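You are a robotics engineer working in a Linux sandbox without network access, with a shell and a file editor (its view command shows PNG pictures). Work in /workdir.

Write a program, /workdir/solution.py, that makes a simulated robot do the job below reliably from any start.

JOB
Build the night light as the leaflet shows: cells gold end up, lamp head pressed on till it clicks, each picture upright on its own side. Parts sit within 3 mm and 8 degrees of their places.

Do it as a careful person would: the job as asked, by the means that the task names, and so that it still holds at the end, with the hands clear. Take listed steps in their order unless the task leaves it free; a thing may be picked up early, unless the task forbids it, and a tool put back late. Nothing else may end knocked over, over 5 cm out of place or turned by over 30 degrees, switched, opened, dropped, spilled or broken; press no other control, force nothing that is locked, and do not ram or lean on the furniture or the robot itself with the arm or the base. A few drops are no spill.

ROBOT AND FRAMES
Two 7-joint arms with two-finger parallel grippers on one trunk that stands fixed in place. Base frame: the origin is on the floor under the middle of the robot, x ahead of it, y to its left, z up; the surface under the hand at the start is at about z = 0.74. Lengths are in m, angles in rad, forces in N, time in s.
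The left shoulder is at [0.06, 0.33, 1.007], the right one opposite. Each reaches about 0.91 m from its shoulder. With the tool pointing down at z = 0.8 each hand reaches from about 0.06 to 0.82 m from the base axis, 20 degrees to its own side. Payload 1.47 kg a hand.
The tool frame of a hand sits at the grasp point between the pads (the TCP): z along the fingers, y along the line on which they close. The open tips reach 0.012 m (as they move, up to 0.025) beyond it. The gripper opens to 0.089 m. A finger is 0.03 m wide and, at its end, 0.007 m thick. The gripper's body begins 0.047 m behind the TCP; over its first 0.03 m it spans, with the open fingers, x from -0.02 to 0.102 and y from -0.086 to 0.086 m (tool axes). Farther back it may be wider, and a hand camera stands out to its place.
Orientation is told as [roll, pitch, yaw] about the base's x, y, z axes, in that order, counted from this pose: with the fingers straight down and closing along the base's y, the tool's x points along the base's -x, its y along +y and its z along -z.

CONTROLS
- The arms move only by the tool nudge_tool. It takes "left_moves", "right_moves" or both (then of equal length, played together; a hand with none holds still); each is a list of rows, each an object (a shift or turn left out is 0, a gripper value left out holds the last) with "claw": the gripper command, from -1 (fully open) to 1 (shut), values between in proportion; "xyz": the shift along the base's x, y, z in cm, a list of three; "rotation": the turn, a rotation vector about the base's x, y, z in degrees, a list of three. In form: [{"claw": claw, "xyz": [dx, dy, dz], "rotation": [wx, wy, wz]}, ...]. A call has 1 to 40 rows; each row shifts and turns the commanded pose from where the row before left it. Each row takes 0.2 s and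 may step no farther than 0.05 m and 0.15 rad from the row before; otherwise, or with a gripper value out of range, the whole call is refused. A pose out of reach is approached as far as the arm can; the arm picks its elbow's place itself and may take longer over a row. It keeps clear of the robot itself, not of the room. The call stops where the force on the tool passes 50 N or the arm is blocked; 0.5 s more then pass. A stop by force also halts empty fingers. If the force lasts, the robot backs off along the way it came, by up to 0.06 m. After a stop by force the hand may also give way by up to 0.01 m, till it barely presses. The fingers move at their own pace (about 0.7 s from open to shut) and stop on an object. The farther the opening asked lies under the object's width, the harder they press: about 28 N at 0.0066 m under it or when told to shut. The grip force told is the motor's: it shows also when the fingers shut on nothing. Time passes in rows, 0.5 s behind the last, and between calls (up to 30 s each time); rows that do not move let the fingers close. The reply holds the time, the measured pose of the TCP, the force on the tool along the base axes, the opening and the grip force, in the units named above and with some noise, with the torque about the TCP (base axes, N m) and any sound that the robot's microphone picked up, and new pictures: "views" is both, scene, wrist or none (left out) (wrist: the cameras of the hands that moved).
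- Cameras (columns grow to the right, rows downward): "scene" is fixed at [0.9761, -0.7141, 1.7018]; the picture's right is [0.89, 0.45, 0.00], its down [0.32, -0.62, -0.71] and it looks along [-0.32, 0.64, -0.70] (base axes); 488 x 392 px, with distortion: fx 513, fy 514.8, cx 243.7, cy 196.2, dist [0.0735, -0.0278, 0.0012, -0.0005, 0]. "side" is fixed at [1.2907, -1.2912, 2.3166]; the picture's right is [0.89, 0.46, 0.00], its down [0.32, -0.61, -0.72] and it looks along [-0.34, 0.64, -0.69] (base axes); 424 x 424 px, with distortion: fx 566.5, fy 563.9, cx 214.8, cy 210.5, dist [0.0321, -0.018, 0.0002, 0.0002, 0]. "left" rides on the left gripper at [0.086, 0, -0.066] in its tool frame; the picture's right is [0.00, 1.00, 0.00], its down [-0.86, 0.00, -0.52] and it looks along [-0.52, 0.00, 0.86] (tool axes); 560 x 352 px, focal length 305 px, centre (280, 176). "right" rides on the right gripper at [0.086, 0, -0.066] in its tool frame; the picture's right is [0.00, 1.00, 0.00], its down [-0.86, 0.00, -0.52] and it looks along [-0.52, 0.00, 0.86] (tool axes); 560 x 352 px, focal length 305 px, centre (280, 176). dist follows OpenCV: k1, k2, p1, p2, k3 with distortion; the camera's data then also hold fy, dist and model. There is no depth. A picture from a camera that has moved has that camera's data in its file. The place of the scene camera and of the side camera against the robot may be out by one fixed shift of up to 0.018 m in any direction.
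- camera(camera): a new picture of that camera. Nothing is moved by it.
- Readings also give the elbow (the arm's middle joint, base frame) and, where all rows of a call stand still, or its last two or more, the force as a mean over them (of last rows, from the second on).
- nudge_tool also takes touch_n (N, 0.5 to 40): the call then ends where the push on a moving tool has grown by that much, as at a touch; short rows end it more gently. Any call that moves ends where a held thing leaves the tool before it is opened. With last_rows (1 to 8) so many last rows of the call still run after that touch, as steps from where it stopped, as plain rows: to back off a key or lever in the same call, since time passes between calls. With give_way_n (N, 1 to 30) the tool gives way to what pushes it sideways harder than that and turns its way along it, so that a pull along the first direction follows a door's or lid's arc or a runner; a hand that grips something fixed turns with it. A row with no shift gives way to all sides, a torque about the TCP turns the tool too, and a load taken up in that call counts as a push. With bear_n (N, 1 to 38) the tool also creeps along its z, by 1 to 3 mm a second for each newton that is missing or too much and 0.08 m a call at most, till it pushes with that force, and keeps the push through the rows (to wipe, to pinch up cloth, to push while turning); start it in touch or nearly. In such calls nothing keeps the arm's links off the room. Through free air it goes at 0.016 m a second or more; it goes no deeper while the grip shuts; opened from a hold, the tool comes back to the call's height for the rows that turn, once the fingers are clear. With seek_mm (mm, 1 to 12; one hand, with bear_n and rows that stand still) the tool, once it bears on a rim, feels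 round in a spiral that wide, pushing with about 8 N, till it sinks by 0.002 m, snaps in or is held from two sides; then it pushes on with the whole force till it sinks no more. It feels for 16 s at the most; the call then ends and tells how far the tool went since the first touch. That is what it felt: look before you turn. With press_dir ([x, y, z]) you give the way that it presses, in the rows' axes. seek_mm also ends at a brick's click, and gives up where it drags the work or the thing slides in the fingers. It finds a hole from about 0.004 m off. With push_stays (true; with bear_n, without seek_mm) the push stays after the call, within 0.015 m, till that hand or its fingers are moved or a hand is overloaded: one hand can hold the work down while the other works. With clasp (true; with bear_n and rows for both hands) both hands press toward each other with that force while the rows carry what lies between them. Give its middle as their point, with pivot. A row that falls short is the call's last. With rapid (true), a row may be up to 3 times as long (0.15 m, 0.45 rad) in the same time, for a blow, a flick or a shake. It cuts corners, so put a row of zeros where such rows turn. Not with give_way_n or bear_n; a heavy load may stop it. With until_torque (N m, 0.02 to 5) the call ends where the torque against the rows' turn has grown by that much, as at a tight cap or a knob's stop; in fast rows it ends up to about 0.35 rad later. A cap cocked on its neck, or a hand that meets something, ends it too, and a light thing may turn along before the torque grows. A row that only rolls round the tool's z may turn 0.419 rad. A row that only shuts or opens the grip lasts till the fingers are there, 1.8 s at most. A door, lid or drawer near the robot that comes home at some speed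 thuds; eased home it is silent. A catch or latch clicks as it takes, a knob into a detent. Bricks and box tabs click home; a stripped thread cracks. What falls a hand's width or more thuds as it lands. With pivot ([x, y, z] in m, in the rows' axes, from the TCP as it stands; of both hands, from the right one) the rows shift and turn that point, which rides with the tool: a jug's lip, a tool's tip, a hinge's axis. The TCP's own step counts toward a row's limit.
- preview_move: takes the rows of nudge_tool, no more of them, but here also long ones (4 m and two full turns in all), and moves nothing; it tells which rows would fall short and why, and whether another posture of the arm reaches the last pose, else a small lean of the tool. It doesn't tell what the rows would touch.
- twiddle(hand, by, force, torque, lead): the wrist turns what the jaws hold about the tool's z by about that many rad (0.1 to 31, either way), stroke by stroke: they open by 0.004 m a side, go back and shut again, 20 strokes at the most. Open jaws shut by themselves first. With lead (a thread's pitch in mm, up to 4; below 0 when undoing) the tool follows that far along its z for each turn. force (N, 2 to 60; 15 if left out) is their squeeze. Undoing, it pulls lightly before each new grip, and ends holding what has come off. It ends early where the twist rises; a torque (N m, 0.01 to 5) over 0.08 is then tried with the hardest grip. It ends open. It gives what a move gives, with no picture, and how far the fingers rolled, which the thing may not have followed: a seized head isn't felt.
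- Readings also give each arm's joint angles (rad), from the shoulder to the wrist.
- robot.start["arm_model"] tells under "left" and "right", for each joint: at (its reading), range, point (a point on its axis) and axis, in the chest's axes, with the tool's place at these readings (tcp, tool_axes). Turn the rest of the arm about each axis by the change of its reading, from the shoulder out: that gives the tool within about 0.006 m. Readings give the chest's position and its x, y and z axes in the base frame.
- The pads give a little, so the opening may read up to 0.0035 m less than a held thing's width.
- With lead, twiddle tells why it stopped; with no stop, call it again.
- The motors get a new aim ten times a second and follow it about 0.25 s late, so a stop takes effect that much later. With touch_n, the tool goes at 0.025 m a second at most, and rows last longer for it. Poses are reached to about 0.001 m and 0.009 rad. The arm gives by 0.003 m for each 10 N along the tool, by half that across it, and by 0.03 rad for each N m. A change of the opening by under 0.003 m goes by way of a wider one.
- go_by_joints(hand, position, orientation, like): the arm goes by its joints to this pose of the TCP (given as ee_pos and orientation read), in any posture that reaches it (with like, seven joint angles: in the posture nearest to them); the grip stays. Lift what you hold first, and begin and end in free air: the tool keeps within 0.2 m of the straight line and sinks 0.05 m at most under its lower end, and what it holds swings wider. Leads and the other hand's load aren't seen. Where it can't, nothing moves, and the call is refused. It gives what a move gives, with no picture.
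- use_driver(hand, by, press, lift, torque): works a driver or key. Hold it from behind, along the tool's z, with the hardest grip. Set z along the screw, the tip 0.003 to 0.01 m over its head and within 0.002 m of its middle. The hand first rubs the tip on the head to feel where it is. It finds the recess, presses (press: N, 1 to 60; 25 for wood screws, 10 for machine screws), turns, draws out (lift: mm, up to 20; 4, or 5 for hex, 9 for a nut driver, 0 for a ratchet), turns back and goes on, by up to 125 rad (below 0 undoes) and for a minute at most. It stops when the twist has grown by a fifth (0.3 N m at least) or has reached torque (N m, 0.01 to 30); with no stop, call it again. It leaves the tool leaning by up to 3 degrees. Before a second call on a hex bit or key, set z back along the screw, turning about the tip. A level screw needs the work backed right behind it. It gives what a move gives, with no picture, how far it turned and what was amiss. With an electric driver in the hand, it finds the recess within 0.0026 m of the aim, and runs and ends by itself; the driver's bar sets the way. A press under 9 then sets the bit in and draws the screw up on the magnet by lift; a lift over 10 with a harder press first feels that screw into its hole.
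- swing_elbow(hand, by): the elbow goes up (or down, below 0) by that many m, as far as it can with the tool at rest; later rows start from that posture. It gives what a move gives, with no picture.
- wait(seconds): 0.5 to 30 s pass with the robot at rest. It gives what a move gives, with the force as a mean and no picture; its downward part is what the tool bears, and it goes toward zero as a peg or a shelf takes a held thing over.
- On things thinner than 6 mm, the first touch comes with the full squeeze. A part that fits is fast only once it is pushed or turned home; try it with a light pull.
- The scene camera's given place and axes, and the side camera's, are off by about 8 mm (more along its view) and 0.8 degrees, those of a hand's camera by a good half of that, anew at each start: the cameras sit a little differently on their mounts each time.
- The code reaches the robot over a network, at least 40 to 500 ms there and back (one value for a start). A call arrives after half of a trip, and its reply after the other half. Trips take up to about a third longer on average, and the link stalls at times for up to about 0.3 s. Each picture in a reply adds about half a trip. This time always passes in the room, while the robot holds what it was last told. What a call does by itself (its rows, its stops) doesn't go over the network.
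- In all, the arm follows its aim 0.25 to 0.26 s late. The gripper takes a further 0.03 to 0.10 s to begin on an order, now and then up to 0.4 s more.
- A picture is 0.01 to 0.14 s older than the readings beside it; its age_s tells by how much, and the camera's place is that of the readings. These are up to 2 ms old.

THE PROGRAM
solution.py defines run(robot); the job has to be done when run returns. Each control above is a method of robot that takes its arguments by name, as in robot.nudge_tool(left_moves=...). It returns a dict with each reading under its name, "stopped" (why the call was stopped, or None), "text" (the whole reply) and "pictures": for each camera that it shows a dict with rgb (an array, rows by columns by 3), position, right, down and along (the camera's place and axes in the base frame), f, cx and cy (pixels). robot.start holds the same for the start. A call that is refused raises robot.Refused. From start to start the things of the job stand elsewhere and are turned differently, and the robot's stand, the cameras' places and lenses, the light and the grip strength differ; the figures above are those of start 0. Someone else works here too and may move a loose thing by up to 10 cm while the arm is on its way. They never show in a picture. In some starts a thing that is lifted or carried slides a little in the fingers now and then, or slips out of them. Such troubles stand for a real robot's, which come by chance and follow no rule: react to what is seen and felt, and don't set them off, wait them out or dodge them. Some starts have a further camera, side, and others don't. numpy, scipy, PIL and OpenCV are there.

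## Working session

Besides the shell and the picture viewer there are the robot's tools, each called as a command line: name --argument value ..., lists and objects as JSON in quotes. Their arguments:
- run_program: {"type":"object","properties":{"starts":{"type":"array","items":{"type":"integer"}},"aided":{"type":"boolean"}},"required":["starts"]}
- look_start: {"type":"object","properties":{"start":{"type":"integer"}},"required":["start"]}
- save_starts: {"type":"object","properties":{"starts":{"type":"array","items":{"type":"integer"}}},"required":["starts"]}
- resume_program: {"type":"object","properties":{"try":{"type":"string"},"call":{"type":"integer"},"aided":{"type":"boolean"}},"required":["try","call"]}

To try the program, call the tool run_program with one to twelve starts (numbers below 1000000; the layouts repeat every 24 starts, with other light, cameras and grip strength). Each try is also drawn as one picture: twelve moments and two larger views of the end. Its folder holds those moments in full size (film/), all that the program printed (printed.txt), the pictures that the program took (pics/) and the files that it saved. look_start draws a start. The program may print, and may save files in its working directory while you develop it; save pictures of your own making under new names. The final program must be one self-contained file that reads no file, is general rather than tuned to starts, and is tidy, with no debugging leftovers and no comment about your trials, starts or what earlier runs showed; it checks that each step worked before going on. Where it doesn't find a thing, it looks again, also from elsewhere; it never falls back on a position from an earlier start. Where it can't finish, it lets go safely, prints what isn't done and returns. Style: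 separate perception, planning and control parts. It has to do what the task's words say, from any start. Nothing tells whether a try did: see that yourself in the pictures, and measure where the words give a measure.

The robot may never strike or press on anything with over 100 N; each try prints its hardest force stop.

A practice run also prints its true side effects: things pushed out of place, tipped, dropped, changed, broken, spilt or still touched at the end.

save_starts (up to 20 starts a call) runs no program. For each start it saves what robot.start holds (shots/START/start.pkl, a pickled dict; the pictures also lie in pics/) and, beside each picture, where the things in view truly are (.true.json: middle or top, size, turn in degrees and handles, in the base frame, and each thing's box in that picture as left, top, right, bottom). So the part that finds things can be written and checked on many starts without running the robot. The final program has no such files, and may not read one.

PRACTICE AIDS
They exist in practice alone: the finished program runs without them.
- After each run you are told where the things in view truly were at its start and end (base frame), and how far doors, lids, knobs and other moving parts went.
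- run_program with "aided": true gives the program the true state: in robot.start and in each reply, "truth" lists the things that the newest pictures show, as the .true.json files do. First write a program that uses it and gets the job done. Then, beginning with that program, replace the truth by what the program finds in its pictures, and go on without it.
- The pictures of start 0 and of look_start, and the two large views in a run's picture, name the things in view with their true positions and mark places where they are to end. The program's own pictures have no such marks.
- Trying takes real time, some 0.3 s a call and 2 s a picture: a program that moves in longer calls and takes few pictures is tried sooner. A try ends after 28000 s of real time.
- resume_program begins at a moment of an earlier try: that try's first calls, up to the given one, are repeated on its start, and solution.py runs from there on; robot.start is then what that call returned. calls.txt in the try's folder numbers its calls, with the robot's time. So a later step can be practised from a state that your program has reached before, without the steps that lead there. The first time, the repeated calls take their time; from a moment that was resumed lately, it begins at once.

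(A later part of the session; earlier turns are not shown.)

View /workdir/tmp/m.png

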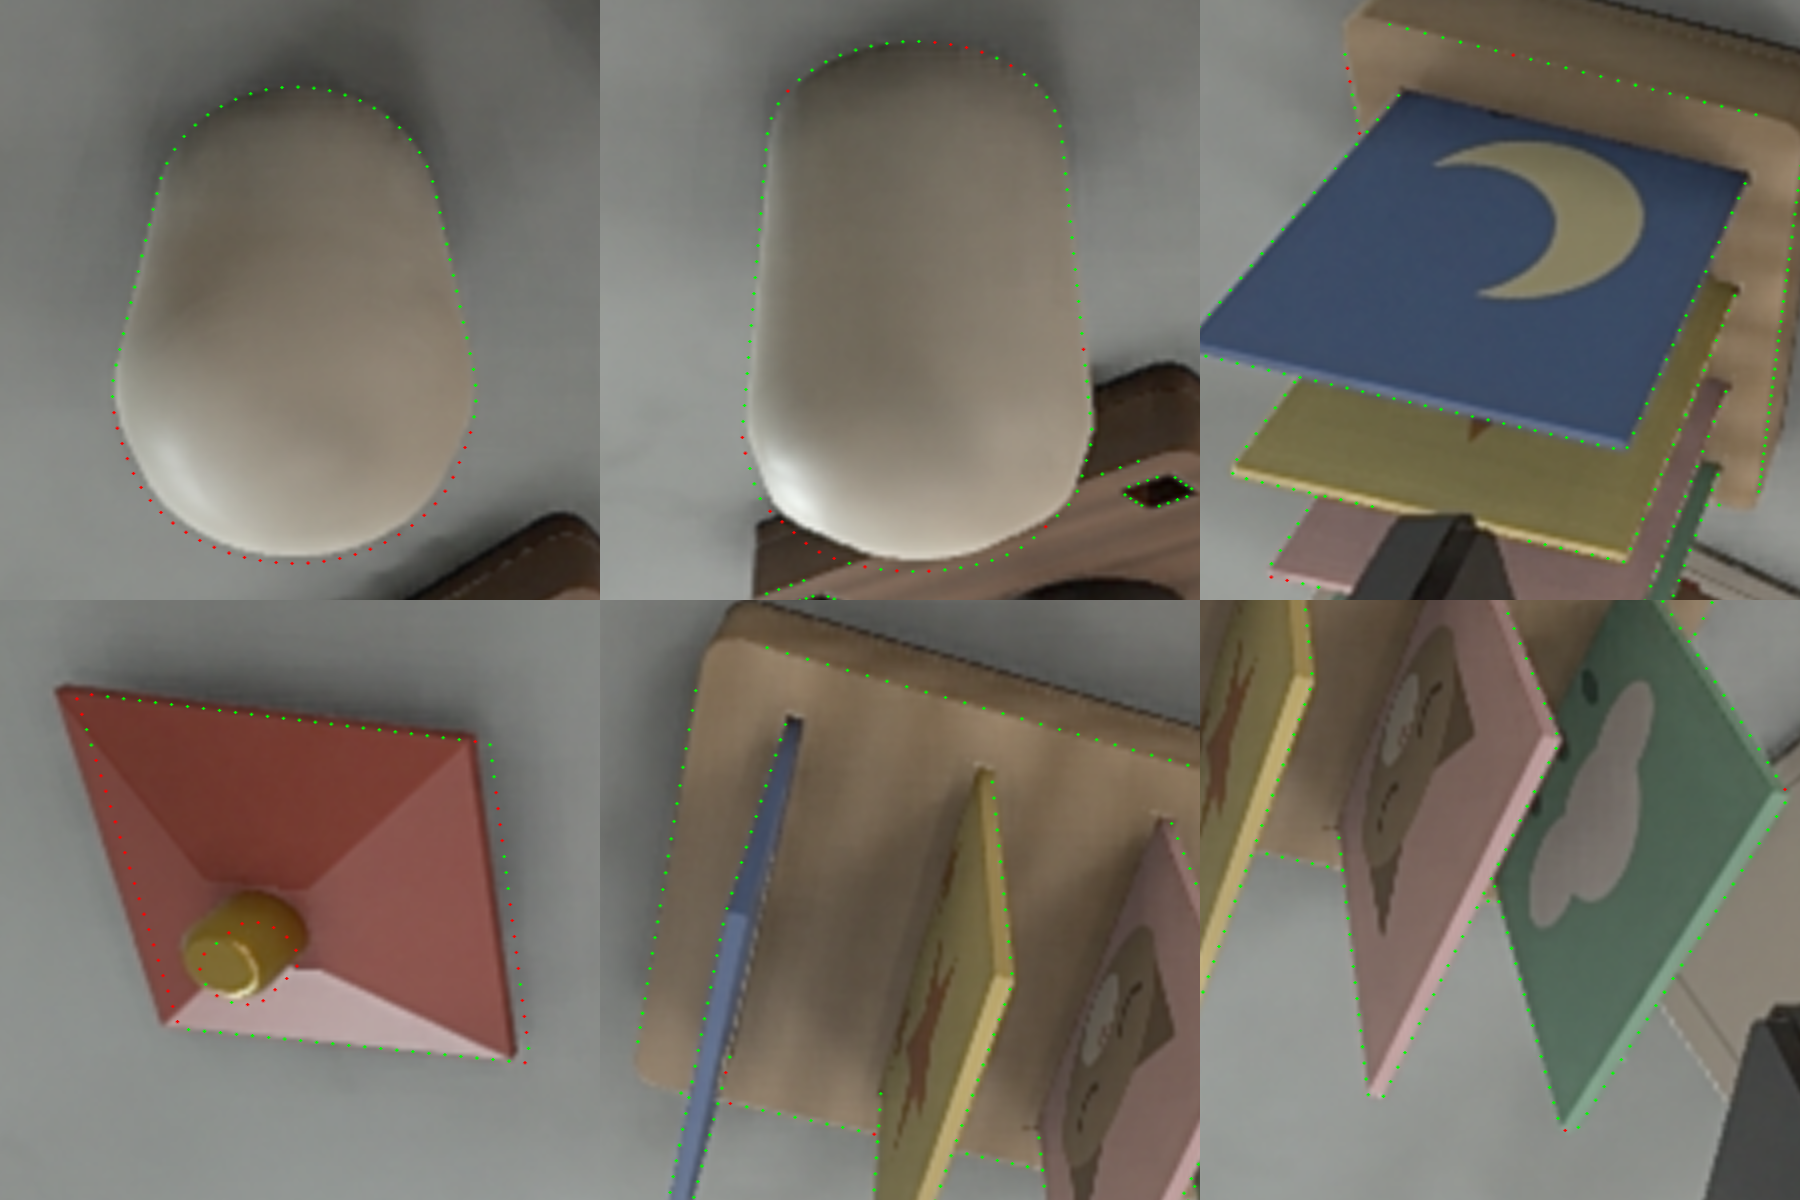

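```bash
cd /workdir && ls -la . src tmp runs && cat src/a_head.py src/b_kit.py
```

```text
.:
total 44
drwxr-xr-x  8 agent agent 4096 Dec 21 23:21 .
drwxr-xr-x 22 root  root  4096 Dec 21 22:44 ..
drwxr-xr-x  2 agent agent 4096 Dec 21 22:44 pics
drwxr-xr-x 18 agent agent 4096 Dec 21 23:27 runs
drwxr-xr-x 26 agent agent 4096 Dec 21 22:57 shots
-rw-r--r--  1 agent agent 8016 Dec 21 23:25 solution.py
drwxr-xr-x  2 agent agent 4096 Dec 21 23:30 src
drwxr-xr-x  3 agent agent 4096 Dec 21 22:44 start0
drwxr-xr-x  2 agent agent 4096 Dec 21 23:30 tmp

runs:
total 72
drwxr-xr-x 18 agent agent 4096 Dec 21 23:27 .
drwxr-xr-x  8 agent agent 4096 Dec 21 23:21 ..
drwxr-xr-x  3 agent agent 4096 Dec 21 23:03 003_start2
drwxr-xr-x  4 agent agent 4096 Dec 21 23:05 004_start0
drwxr-xr-x  4 agent agent 4096 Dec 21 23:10 005_start2
drwxr-xr-x  4 agent agent 4096 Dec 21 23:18 006_start2
drwxr-xr-x  4 agent agent 4096 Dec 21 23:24 007_start13
drwxr-xr-x  4 agent agent 4096 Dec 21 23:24 007_start19
drwxr-xr-x  4 agent agent 4096 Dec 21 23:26 008_start0
drwxr-xr-x  4 agent agent 4096 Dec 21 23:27 008_start12
drwxr-xr-x  4 agent agent 4096 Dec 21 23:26 008_start13
drwxr-xr-x  4 agent agent 4096 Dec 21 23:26 008_start15
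drwxr-xr-x  4 agent agent 4096 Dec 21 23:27 008_start17
drwxr-xr-x  4 agent agent 4096 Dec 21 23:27 008_start20
drwxr-xr-x  4 agent agent 4096 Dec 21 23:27 008_start23
drwxr-xr-x  4 agent agent 4096 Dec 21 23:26 008_start3
drwxr-xr-x  4 agent agent 4096 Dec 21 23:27 008_start7
drwxr-xr-x  4 agent agent 4096 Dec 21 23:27 008_start9

src:
total 52
drwxr-xr-x 2 agent agent  4096 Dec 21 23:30 .
drwxr-xr-x 8 agent agent  4096 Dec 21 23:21 ..
-rw-r--r-- 1 agent agent  1580 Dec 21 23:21 a_head.py
-rw-r--r-- 1 agent agent 11421 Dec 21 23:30 b_kit.py
-rw-r--r-- 1 agent agent 19125 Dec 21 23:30 c_see.py
-rw-r--r-- 1 agent agent  4667 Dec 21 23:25 d_arm.py

tmp:
total 7816
drwxr-xr-x 2 agent agent    4096 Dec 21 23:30 .
drwxr-xr-x 8 agent agent    4096 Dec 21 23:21 ..
-rw-r--r-- 1 agent agent    1927 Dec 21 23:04 base.py
-rw-r--r-- 1 agent agent    1531 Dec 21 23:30 dev.py
-rw-r--r-- 1 agent agent    5180 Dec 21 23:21 fit0.py
-rw-r--r-- 1 agent agent     673 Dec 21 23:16 kin.py
-rw-r--r-- 1 agent agent 1489691 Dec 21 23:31 m.png
-rw-r--r-- 1 agent agent 3237230 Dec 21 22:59 m0.png
-rw-r--r-- 1 agent agent 3214064 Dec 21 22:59 m1.png
-rw-r--r-- 1 agent agent     367 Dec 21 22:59 mont.py
-rw-r--r-- 1 agent agent    1302 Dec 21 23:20 rect.py
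-rw-r--r-- 1 agent agent     474 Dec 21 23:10 show.py
-rw-r--r-- 1 agent agent    1769 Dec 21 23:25 surv.py
-rw-r--r-- 1 agent agent    1230 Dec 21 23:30 t1.py
-rw-r--r-- 1 agent agent     304 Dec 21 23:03 truth.py
-rw-r--r-- 1 agent agent     463 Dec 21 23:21 x0.pkl
"""Builds the night light kit as its leaflet shows.

The file has five parts: geometry, the kit's shapes, perception (finding the
parts in the hand cameras' pictures), planning (arm, grasp and path) and
control (moves, grips and the steps of the job).
"""
import itertools

import cv2
import numpy as np
from scipy.spatial.transform import Rotation

MM = 0.001
HANDS = ("left", "right")
X, Y, Z = np.eye(3)


# ----------------------------------------------------------------------------
# Geometry: poses are 4 x 4 matrices
# ----------------------------------------------------------------------------

def pose(position=(0, 0, 0), rotation=None):
    T = np.eye(4)
    T[:3, 3] = position
    if rotation is not None:
        T[:3, :3] = rotation
    return T


def turn(vector):
    return cv2.Rodrigues(np.asarray(vector, float))[0]


def turn_vector(R):
    return Rotation.from_matrix(R).as_rotvec()


def upright(x, y, z, yaw=0.0):
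    return pose((x, y, z), turn(Z * yaw))


def inverse(T):
    return pose(-T[:3, :3].T @ T[:3, 3], T[:3, :3].T)


def apply(T, points):
    return np.asarray(points) @ T[:3, :3].T + T[:3, 3]


def shifted(T, shift):
    return pose(T[:3, 3] + shift, T[:3, :3])


def yaw_of(T):
    return np.arctan2(T[1, 0] - T[0, 1], T[0, 0] + T[1, 1])


def lean_of(T):
    return np.arccos(np.clip(T[2, 2], -1, 1))


def wrap(angle, period=2 * np.pi):
    return (angle + period / 2) % period - period / 2


def unit(v):
    return v / np.maximum(np.linalg.norm(v, axis=-1, keepdims=True), 1e-12)


def norm(v):
    return np.linalg.norm(v, axis=-1)


# ----------------------------------------------------------------------------
# The kit: shapes (in mm, origin at the foot) and the places of its parts
# ----------------------------------------------------------------------------

TABLE = 0.74                # each hand's height error against it is measured
CORNERS = ((-1, -1), (1, -1), (1, 1), (-1, 1))


class Shape:
    """Solids that hide and obstruct, edges to fit, and coloured spots to search for."""

    def __init__(self, period=2 * np.pi):
        self.period = period    # turn about z after which it looks the same; 0 if round
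        self.solids, self.hulls, self.spots = [], [], []
        self.points, self.tangents = np.zeros((0, 3)), np.zeros((0, 3))

    def box(self, xs, ys, zs, slope=0.0, is_round=False):
        low, high = np.array([xs, ys, zs], float).T * MM
        frame = pose(rotation=turn(X * slope)) @ pose((low + high) / 2)
        self.solids.append((frame, np.abs(high - low) / 2, is_round))

    def cylinder(self, radius, zs):
        self.box((-radius, radius), (-radius, radius), zs, is_round=True)

    def edge(self, points, tangents):
        self.points = np.vstack([self.points, np.asarray(points) * MM])
        self.tangents = np.vstack([self.tangents, unit(tangents)])

    def line(self, a, b, spacing=3.0):
        a, b = np.array(a, float), np.array(b, float)
        count = max(2, int(round(norm(b - a) / spacing)))
        self.edge(a + np.outer((np.arange(count) + 0.5) / count, b - a), np.tile(b - a, (count, 1)))

    def rectangle(self, x, y, half_x, half_y, z, trim, spacing=3.0):
        for side in (-1, 1):
            self.line((x - half_x + trim, y + side * half_y, z), (x + half_x - trim, y + side * half_y, z), spacing)
            self.line((x + side * half_x, y - half_y + trim, z), (x + side * half_x, y + half_y - trim, z), spacing)

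    def circle(self, x, y, radius, z, count):
        points = ring(radius, z, count)
        self.edge(points + (x, y, 0), np.cross(Z, points))

    def outline(self, points):
        """A convex piece that is known by its outline."""
        self.hulls.append(np.asarray(points, float) * MM)

    def turned(self, profile):
        self.outline(np.vstack([ring(radius, z, 48) for radius, z in profile]))

    def spot(self, colour, points):
        self.spots.append((colour, np.asarray(points, float).reshape(-1, 3) * MM))


def ring(radius, z, count):
    angles = np.arange(count) * 2 * np.pi / count
    return np.c_[radius * np.cos(angles), radius * np.sin(angles), np.full(count, float(z))]


def grid(xs, ys, zs):
    return np.array(list(itertools.product(xs, ys, zs)), float)


def border(half_x, half_y, z, count=4):
    along = np.linspace(-1, 1, count)
    return np.unique(np.vstack([grid(along, (-1, 1), [1]), grid((-1, 1), along, [1])]), axis=0) * (half_x, half_y, z)


def base_shape():
    s = Shape(np.pi / 2)
    s.box((-61, 61), (-61, 61), (0, 20))
    s.cylinder(23, (20, 30))
    s.cylinder(18.5, (30, 38))
    s.rectangle(0, 0, 61, 61, 20, 8, 4)
    for a, b in CORNERS:
        s.rectangle(47 * a, 47 * b, 5.8, 5.8, 20, 1.5, 2)
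    for a in (-1, 1):
        s.circle(8.6 * a, 0, 7.5, 38, 20)
    s.spot("walnut", np.vstack([grid((-30, 0, 30), (-53, 53), [20]), grid((-53, 53), (-30, 0, 30), [20]),
                                border(35, 35, 20, 3)]))
    s.spot("black", ring(11, 38, 8))
    s.spot("table", border(75, 75, 8))
    return s


def tray_shape():
    s = Shape()
    s.box((-60, 60), (-80, 80), (0, 18))
    s.rectangle(0, 0, 60, 80, 18, 10, 4)
    s.spot("beech", np.vstack([border(52, 72, 18, 5), grid([0], (-55, -28, 0, 28, 55), [18])]))
    s.spot("table", border(74, 94, 8))
    return s


def rack_shape():
    s = Shape(np.pi)
    s.box((-55, 55), (-80, 80), (0, 30))
    s.rectangle(0, 0, 55, 80, 30, 10, 4)
    s.spot("beech", border(48, 73, 30, 5))
    s.spot("table", border(70, 95, 10))
    return s


def cell_shape():
    s = Shape(0)
    s.cylinder(7, (0, 48.5))
    s.turned([(6.5, 0), (7, 0.7), (7, 47.8), (6.6, 48.5)])
    s.spot("gold", ring(4.8, 48.5, 6))
    return s


def post_shape():
    """Origin at the shoulder over the tenon; the grooves face +x and +y."""
    s = Shape()
    s.box((-9, 9), (-9, 9), (0, 111))
    s.box((-5, 5), (-5, 5), (-12, 0))
    s.cylinder(3.5, (111, 120))
    s.outline(grid((-8.9, 8.9), (-8.9, 8.9), (0, 111)))
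    s.turned([(3.6, 112), (3.6, 118), (2.2, 120)])
    s.rectangle(0, 0, 8.9, 8.9, 111, 1, 2)
    s.spot("walnut", border(6.3, 6.3, 111, 2))
    s.spot("beech", (0, 0, 120))
    return s


def panel_shape(colour):
    s = Shape(np.pi)
    s.box((-42, 42), (-1.5, 1.5), (0, 109))
    s.outline(grid((-42, 42), (-1.5, 1.5), (0, 109)))
    s.spot(colour, grid((-30, -15, 0, 15, 30), [0], (101, 106)))
    return s


def lamp_shape():
    s = Shape(0)
    s.cylinder(23, (0, 63))
    s.turned([(23, 0), (23, 52), (21, 58), (16, 63)])
    s.spot("milk", np.vstack([ring(13, 58, 8), [(0, 0, 60)], ring(10, 35, 4)]))
    s.spot("table", ring(38, 35, 12))
    return s


def frame_shape():
    s = Shape(np.pi / 2)
    for side in (-1, 1):
        s.box((-61, 61), (30 * side, 61 * side), (0, 11))
        s.box((30 * side, 61 * side), (-30, 30), (0, 11))
    s.rectangle(0, 0, 61, 61, 11, 8, 4)
    s.rectangle(0, 0, 30, 30, 11, 3, 3)
    for a, b in CORNERS:
        s.circle(47 * a, 47 * b, 4, 11, 10)
    s.spot("walnut", np.vstack([grid((-30, 0, 30), (-53, -38, 38, 53), [11]),
                                grid((-53, -38, 38, 53), (-30, 0, 30), [11])]))
    s.spot("table", np.vstack([border(18, 18, 5, 3), border(73, 73, 5, 3)]))
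    return s


def roof_shape():
    s = Shape(np.pi / 2)
    s.box((-42, 42), (-42, 42), (6, 12))
    s.box((-29, 29), (-29, 29), (0, 22))
    s.box((-16, 16), (-16, 16), (22, 32))
    s.cylinder(7, (32, 48))
    s.outline(np.vstack([grid((-42, 42), (-42, 42), (6, 9)), grid((-8, 8), (-8, 8), [34])]))
    s.turned([(7, 35), (7, 46), (5.5, 48)])
    s.spot("red", np.vstack([border(36, 36, 13), border(23, 23, 23, 3)]))
    s.spot("gold", ring(2.5, 46, 3))
    s.spot("table", border(52, 52, 6))
    return s


def leaflet_shape():
    """Origin at the middle of its front edge."""
    s, slope = Shape(), np.radians(60)
    sheet = turn(X * slope).T
    s.box((-212, 212), (0, 307), (-12, 0), slope=slope)
    s.box((-212, 212), (120, 200), (0, 180))
    for a, b in (((-210, 0), (210, 0)), ((-210, 0), (-210, 305)), ((210, 0), (210, 305)), ((-210, 305), (210, 305))):
        s.line((*a, 0) @ sheet, (*b, 0) @ sheet, 12)
    for side in (-1, 1):
        s.line((102 + 34 * side, 20, 0) @ sheet, (102 + 34 * side, 80, 0) @ sheet, 5)
        s.line((72, 50 + 34 * side, 0) @ sheet, (132, 50 + 34 * side, 0) @ sheet, 5)
    s.spot("print", np.vstack([grid((84, 120), (32, 50, 68), [0]), grid((-120, -103, -86), (45, 70), [0]),
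                               grid((-175, -152, -130), [218], [0])]) @ sheet)
    s.spot("paper", np.vstack([grid((-185, -155, -50, 0, 50, 155, 185), (25, 70), [0]),
                               grid((-105, 0, 105), (130, 230), [0])]) @ sheet)
    return s


def seat(x, y, z, quarters=0):
    return upright(x * MM, y * MM, z * MM, quarters * np.pi / 2)


PANEL_COLOURS = {"star": "yellow", "cloud": "green", "moon": "blue", "cat": "pink"}

# Where the holders keep the parts.
TRAY_CELLS = [seat(x, -55, 6) for x in (-30, 30)]
TRAY_POSTS = [seat(x, y, 18) for y in (0, 55) for x in (-30, 30)]
RACK_SLOTS = [seat(0, y, 6) for y in (-60, -20, 20, 60)]

# Where the leaflet puts them on the base, whose red tab points to -y.
BASE_TAB = grid((-6, 0, 6), [-63.3], [13]) * MM
CELL_PLACES = [seat(x, 0, 10) for x in (-8.6, 8.6)]
LAMP_PLACE = seat(0, 0, 30)
POST_PLACES = [seat(47 * a, 47 * b, 20, k) for k, (a, b) in enumerate(CORNERS)]
PANEL_PLACES = {"star": seat(-47, 0, 20, 3), "cloud": seat(0, 47, 20, 2),
                "moon": seat(47, 0, 20, 1), "cat": seat(0, -47, 20, 0)}
FRAME_PLACE = seat(0, 0, 131)
ROOF_PLACE = seat(0, 0, 136)


class Thing:
    """A body in the room. With a parent it rides on that, at the pose local."""

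    def __init__(self, name, shape, local=None, parent=None):
        self.name, self.shape = name, shape
        self.parent, self.children = None, []
        self.attach(parent, local)

    def attach(self, parent, local):
        if self.parent:
            self.parent.children.remove(self)
        self.parent, self.local = parent, local
        if parent:
            parent.children.append(self)

    @property
    def pose(self):
        if self.parent is None:
            return self.local
        return None if self.parent.pose is None else self.parent.pose @ self.local

    @pose.setter
    def pose(self, T):
        self.local = T if self.parent is None else inverse(self.parent.pose) @ T

    @property
    def root(self):
        return self.parent.root if self.parent else self

    def family(self):
        """Itself and all that rides on it, each with its pose relative to it."""
        members = [(self, np.eye(4))]
        for child in self.children:
            members += [(thing, child.local @ T) for thing, T in child.family()]
        return members

    def solids(self, T=None):
        T = self.pose if T is None else T
        return [(T @ frame, half, is_round) for frame, half, is_round in self.shape.solids]


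class Kit:
    """All things of the job. A pose of None means not found yet."""

    def __init__(self):
        self.base = Thing("base", base_shape())
        self.tray = Thing("post holder", tray_shape())
        self.rack = Thing("panel holder", rack_shape())
        self.lamp = Thing("lamp head", lamp_shape())
        self.frame = Thing("top frame", frame_shape())
        self.roof = Thing("roof", roof_shape())
        self.leaflet = Thing("leaflet", leaflet_shape())
        self.cells = [Thing("cell", cell_shape(), T, self.tray) for T in TRAY_CELLS]
        self.posts = [Thing("post", post_shape(), T, self.tray) for T in TRAY_POSTS]
        self.panels = {name: Thing(name + " panel", panel_shape("picture"), T, self.rack)
                       for name, T in zip(PANEL_COLOURS, RACK_SLOTS)}
        self.loose = [self.base, self.tray, self.rack, self.frame, self.roof, self.lamp, self.leaflet]
        self.things = self.loose + self.cells + self.posts + list(self.panels.values())

    def known(self):
        return [thing for thing in self.things if thing.pose is not None]


def finger_reach(gap):
    """How far the fingertips stand out beyond the TCP at this opening."""
    return np.interp(gap, (0, 0.02, 0.044, 0.067, 0.089), (0.025, 0.0248, 0.023, 0.0187, 0.012))


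def finger_shape(gap):
    s, tip, inner = Shape(), finger_reach(gap) / MM, gap / 2 / MM
    for side in (-1, 1):
        s.box((-15.5, 15.5), (side * inner, side * (inner + 6.5)), (tip - 48, tip))
        s.box((-11, 11), (side * inner, side * (inner + 13)), (tip - 38, tip - 12))
        s.box((-14, 14), (side * inner, side * (inner + 21)), (tip - 56, tip - 37))
    return s


def hand_shape(gap):
    """The hand without its fingers, in the tool frame."""
    s, link = Shape(), 52 + 34 * gap / 0.089
    s.box((-20, 29), (-50, 50), (-80, -44))
    s.box((-31, 35), (-50, 50), (-147, -80))
    s.cylinder(42, (-290, -147))
    s.box((-8, 8), (-link, link), (-86, -32))
    s.box((69, 111), (-14, 14), (-98, -58))
    s.box((35, 80), (-6, 6), (-124, -88))
    s.box((-58, -31), (-26, 26), (-119, -76))
    return s
```

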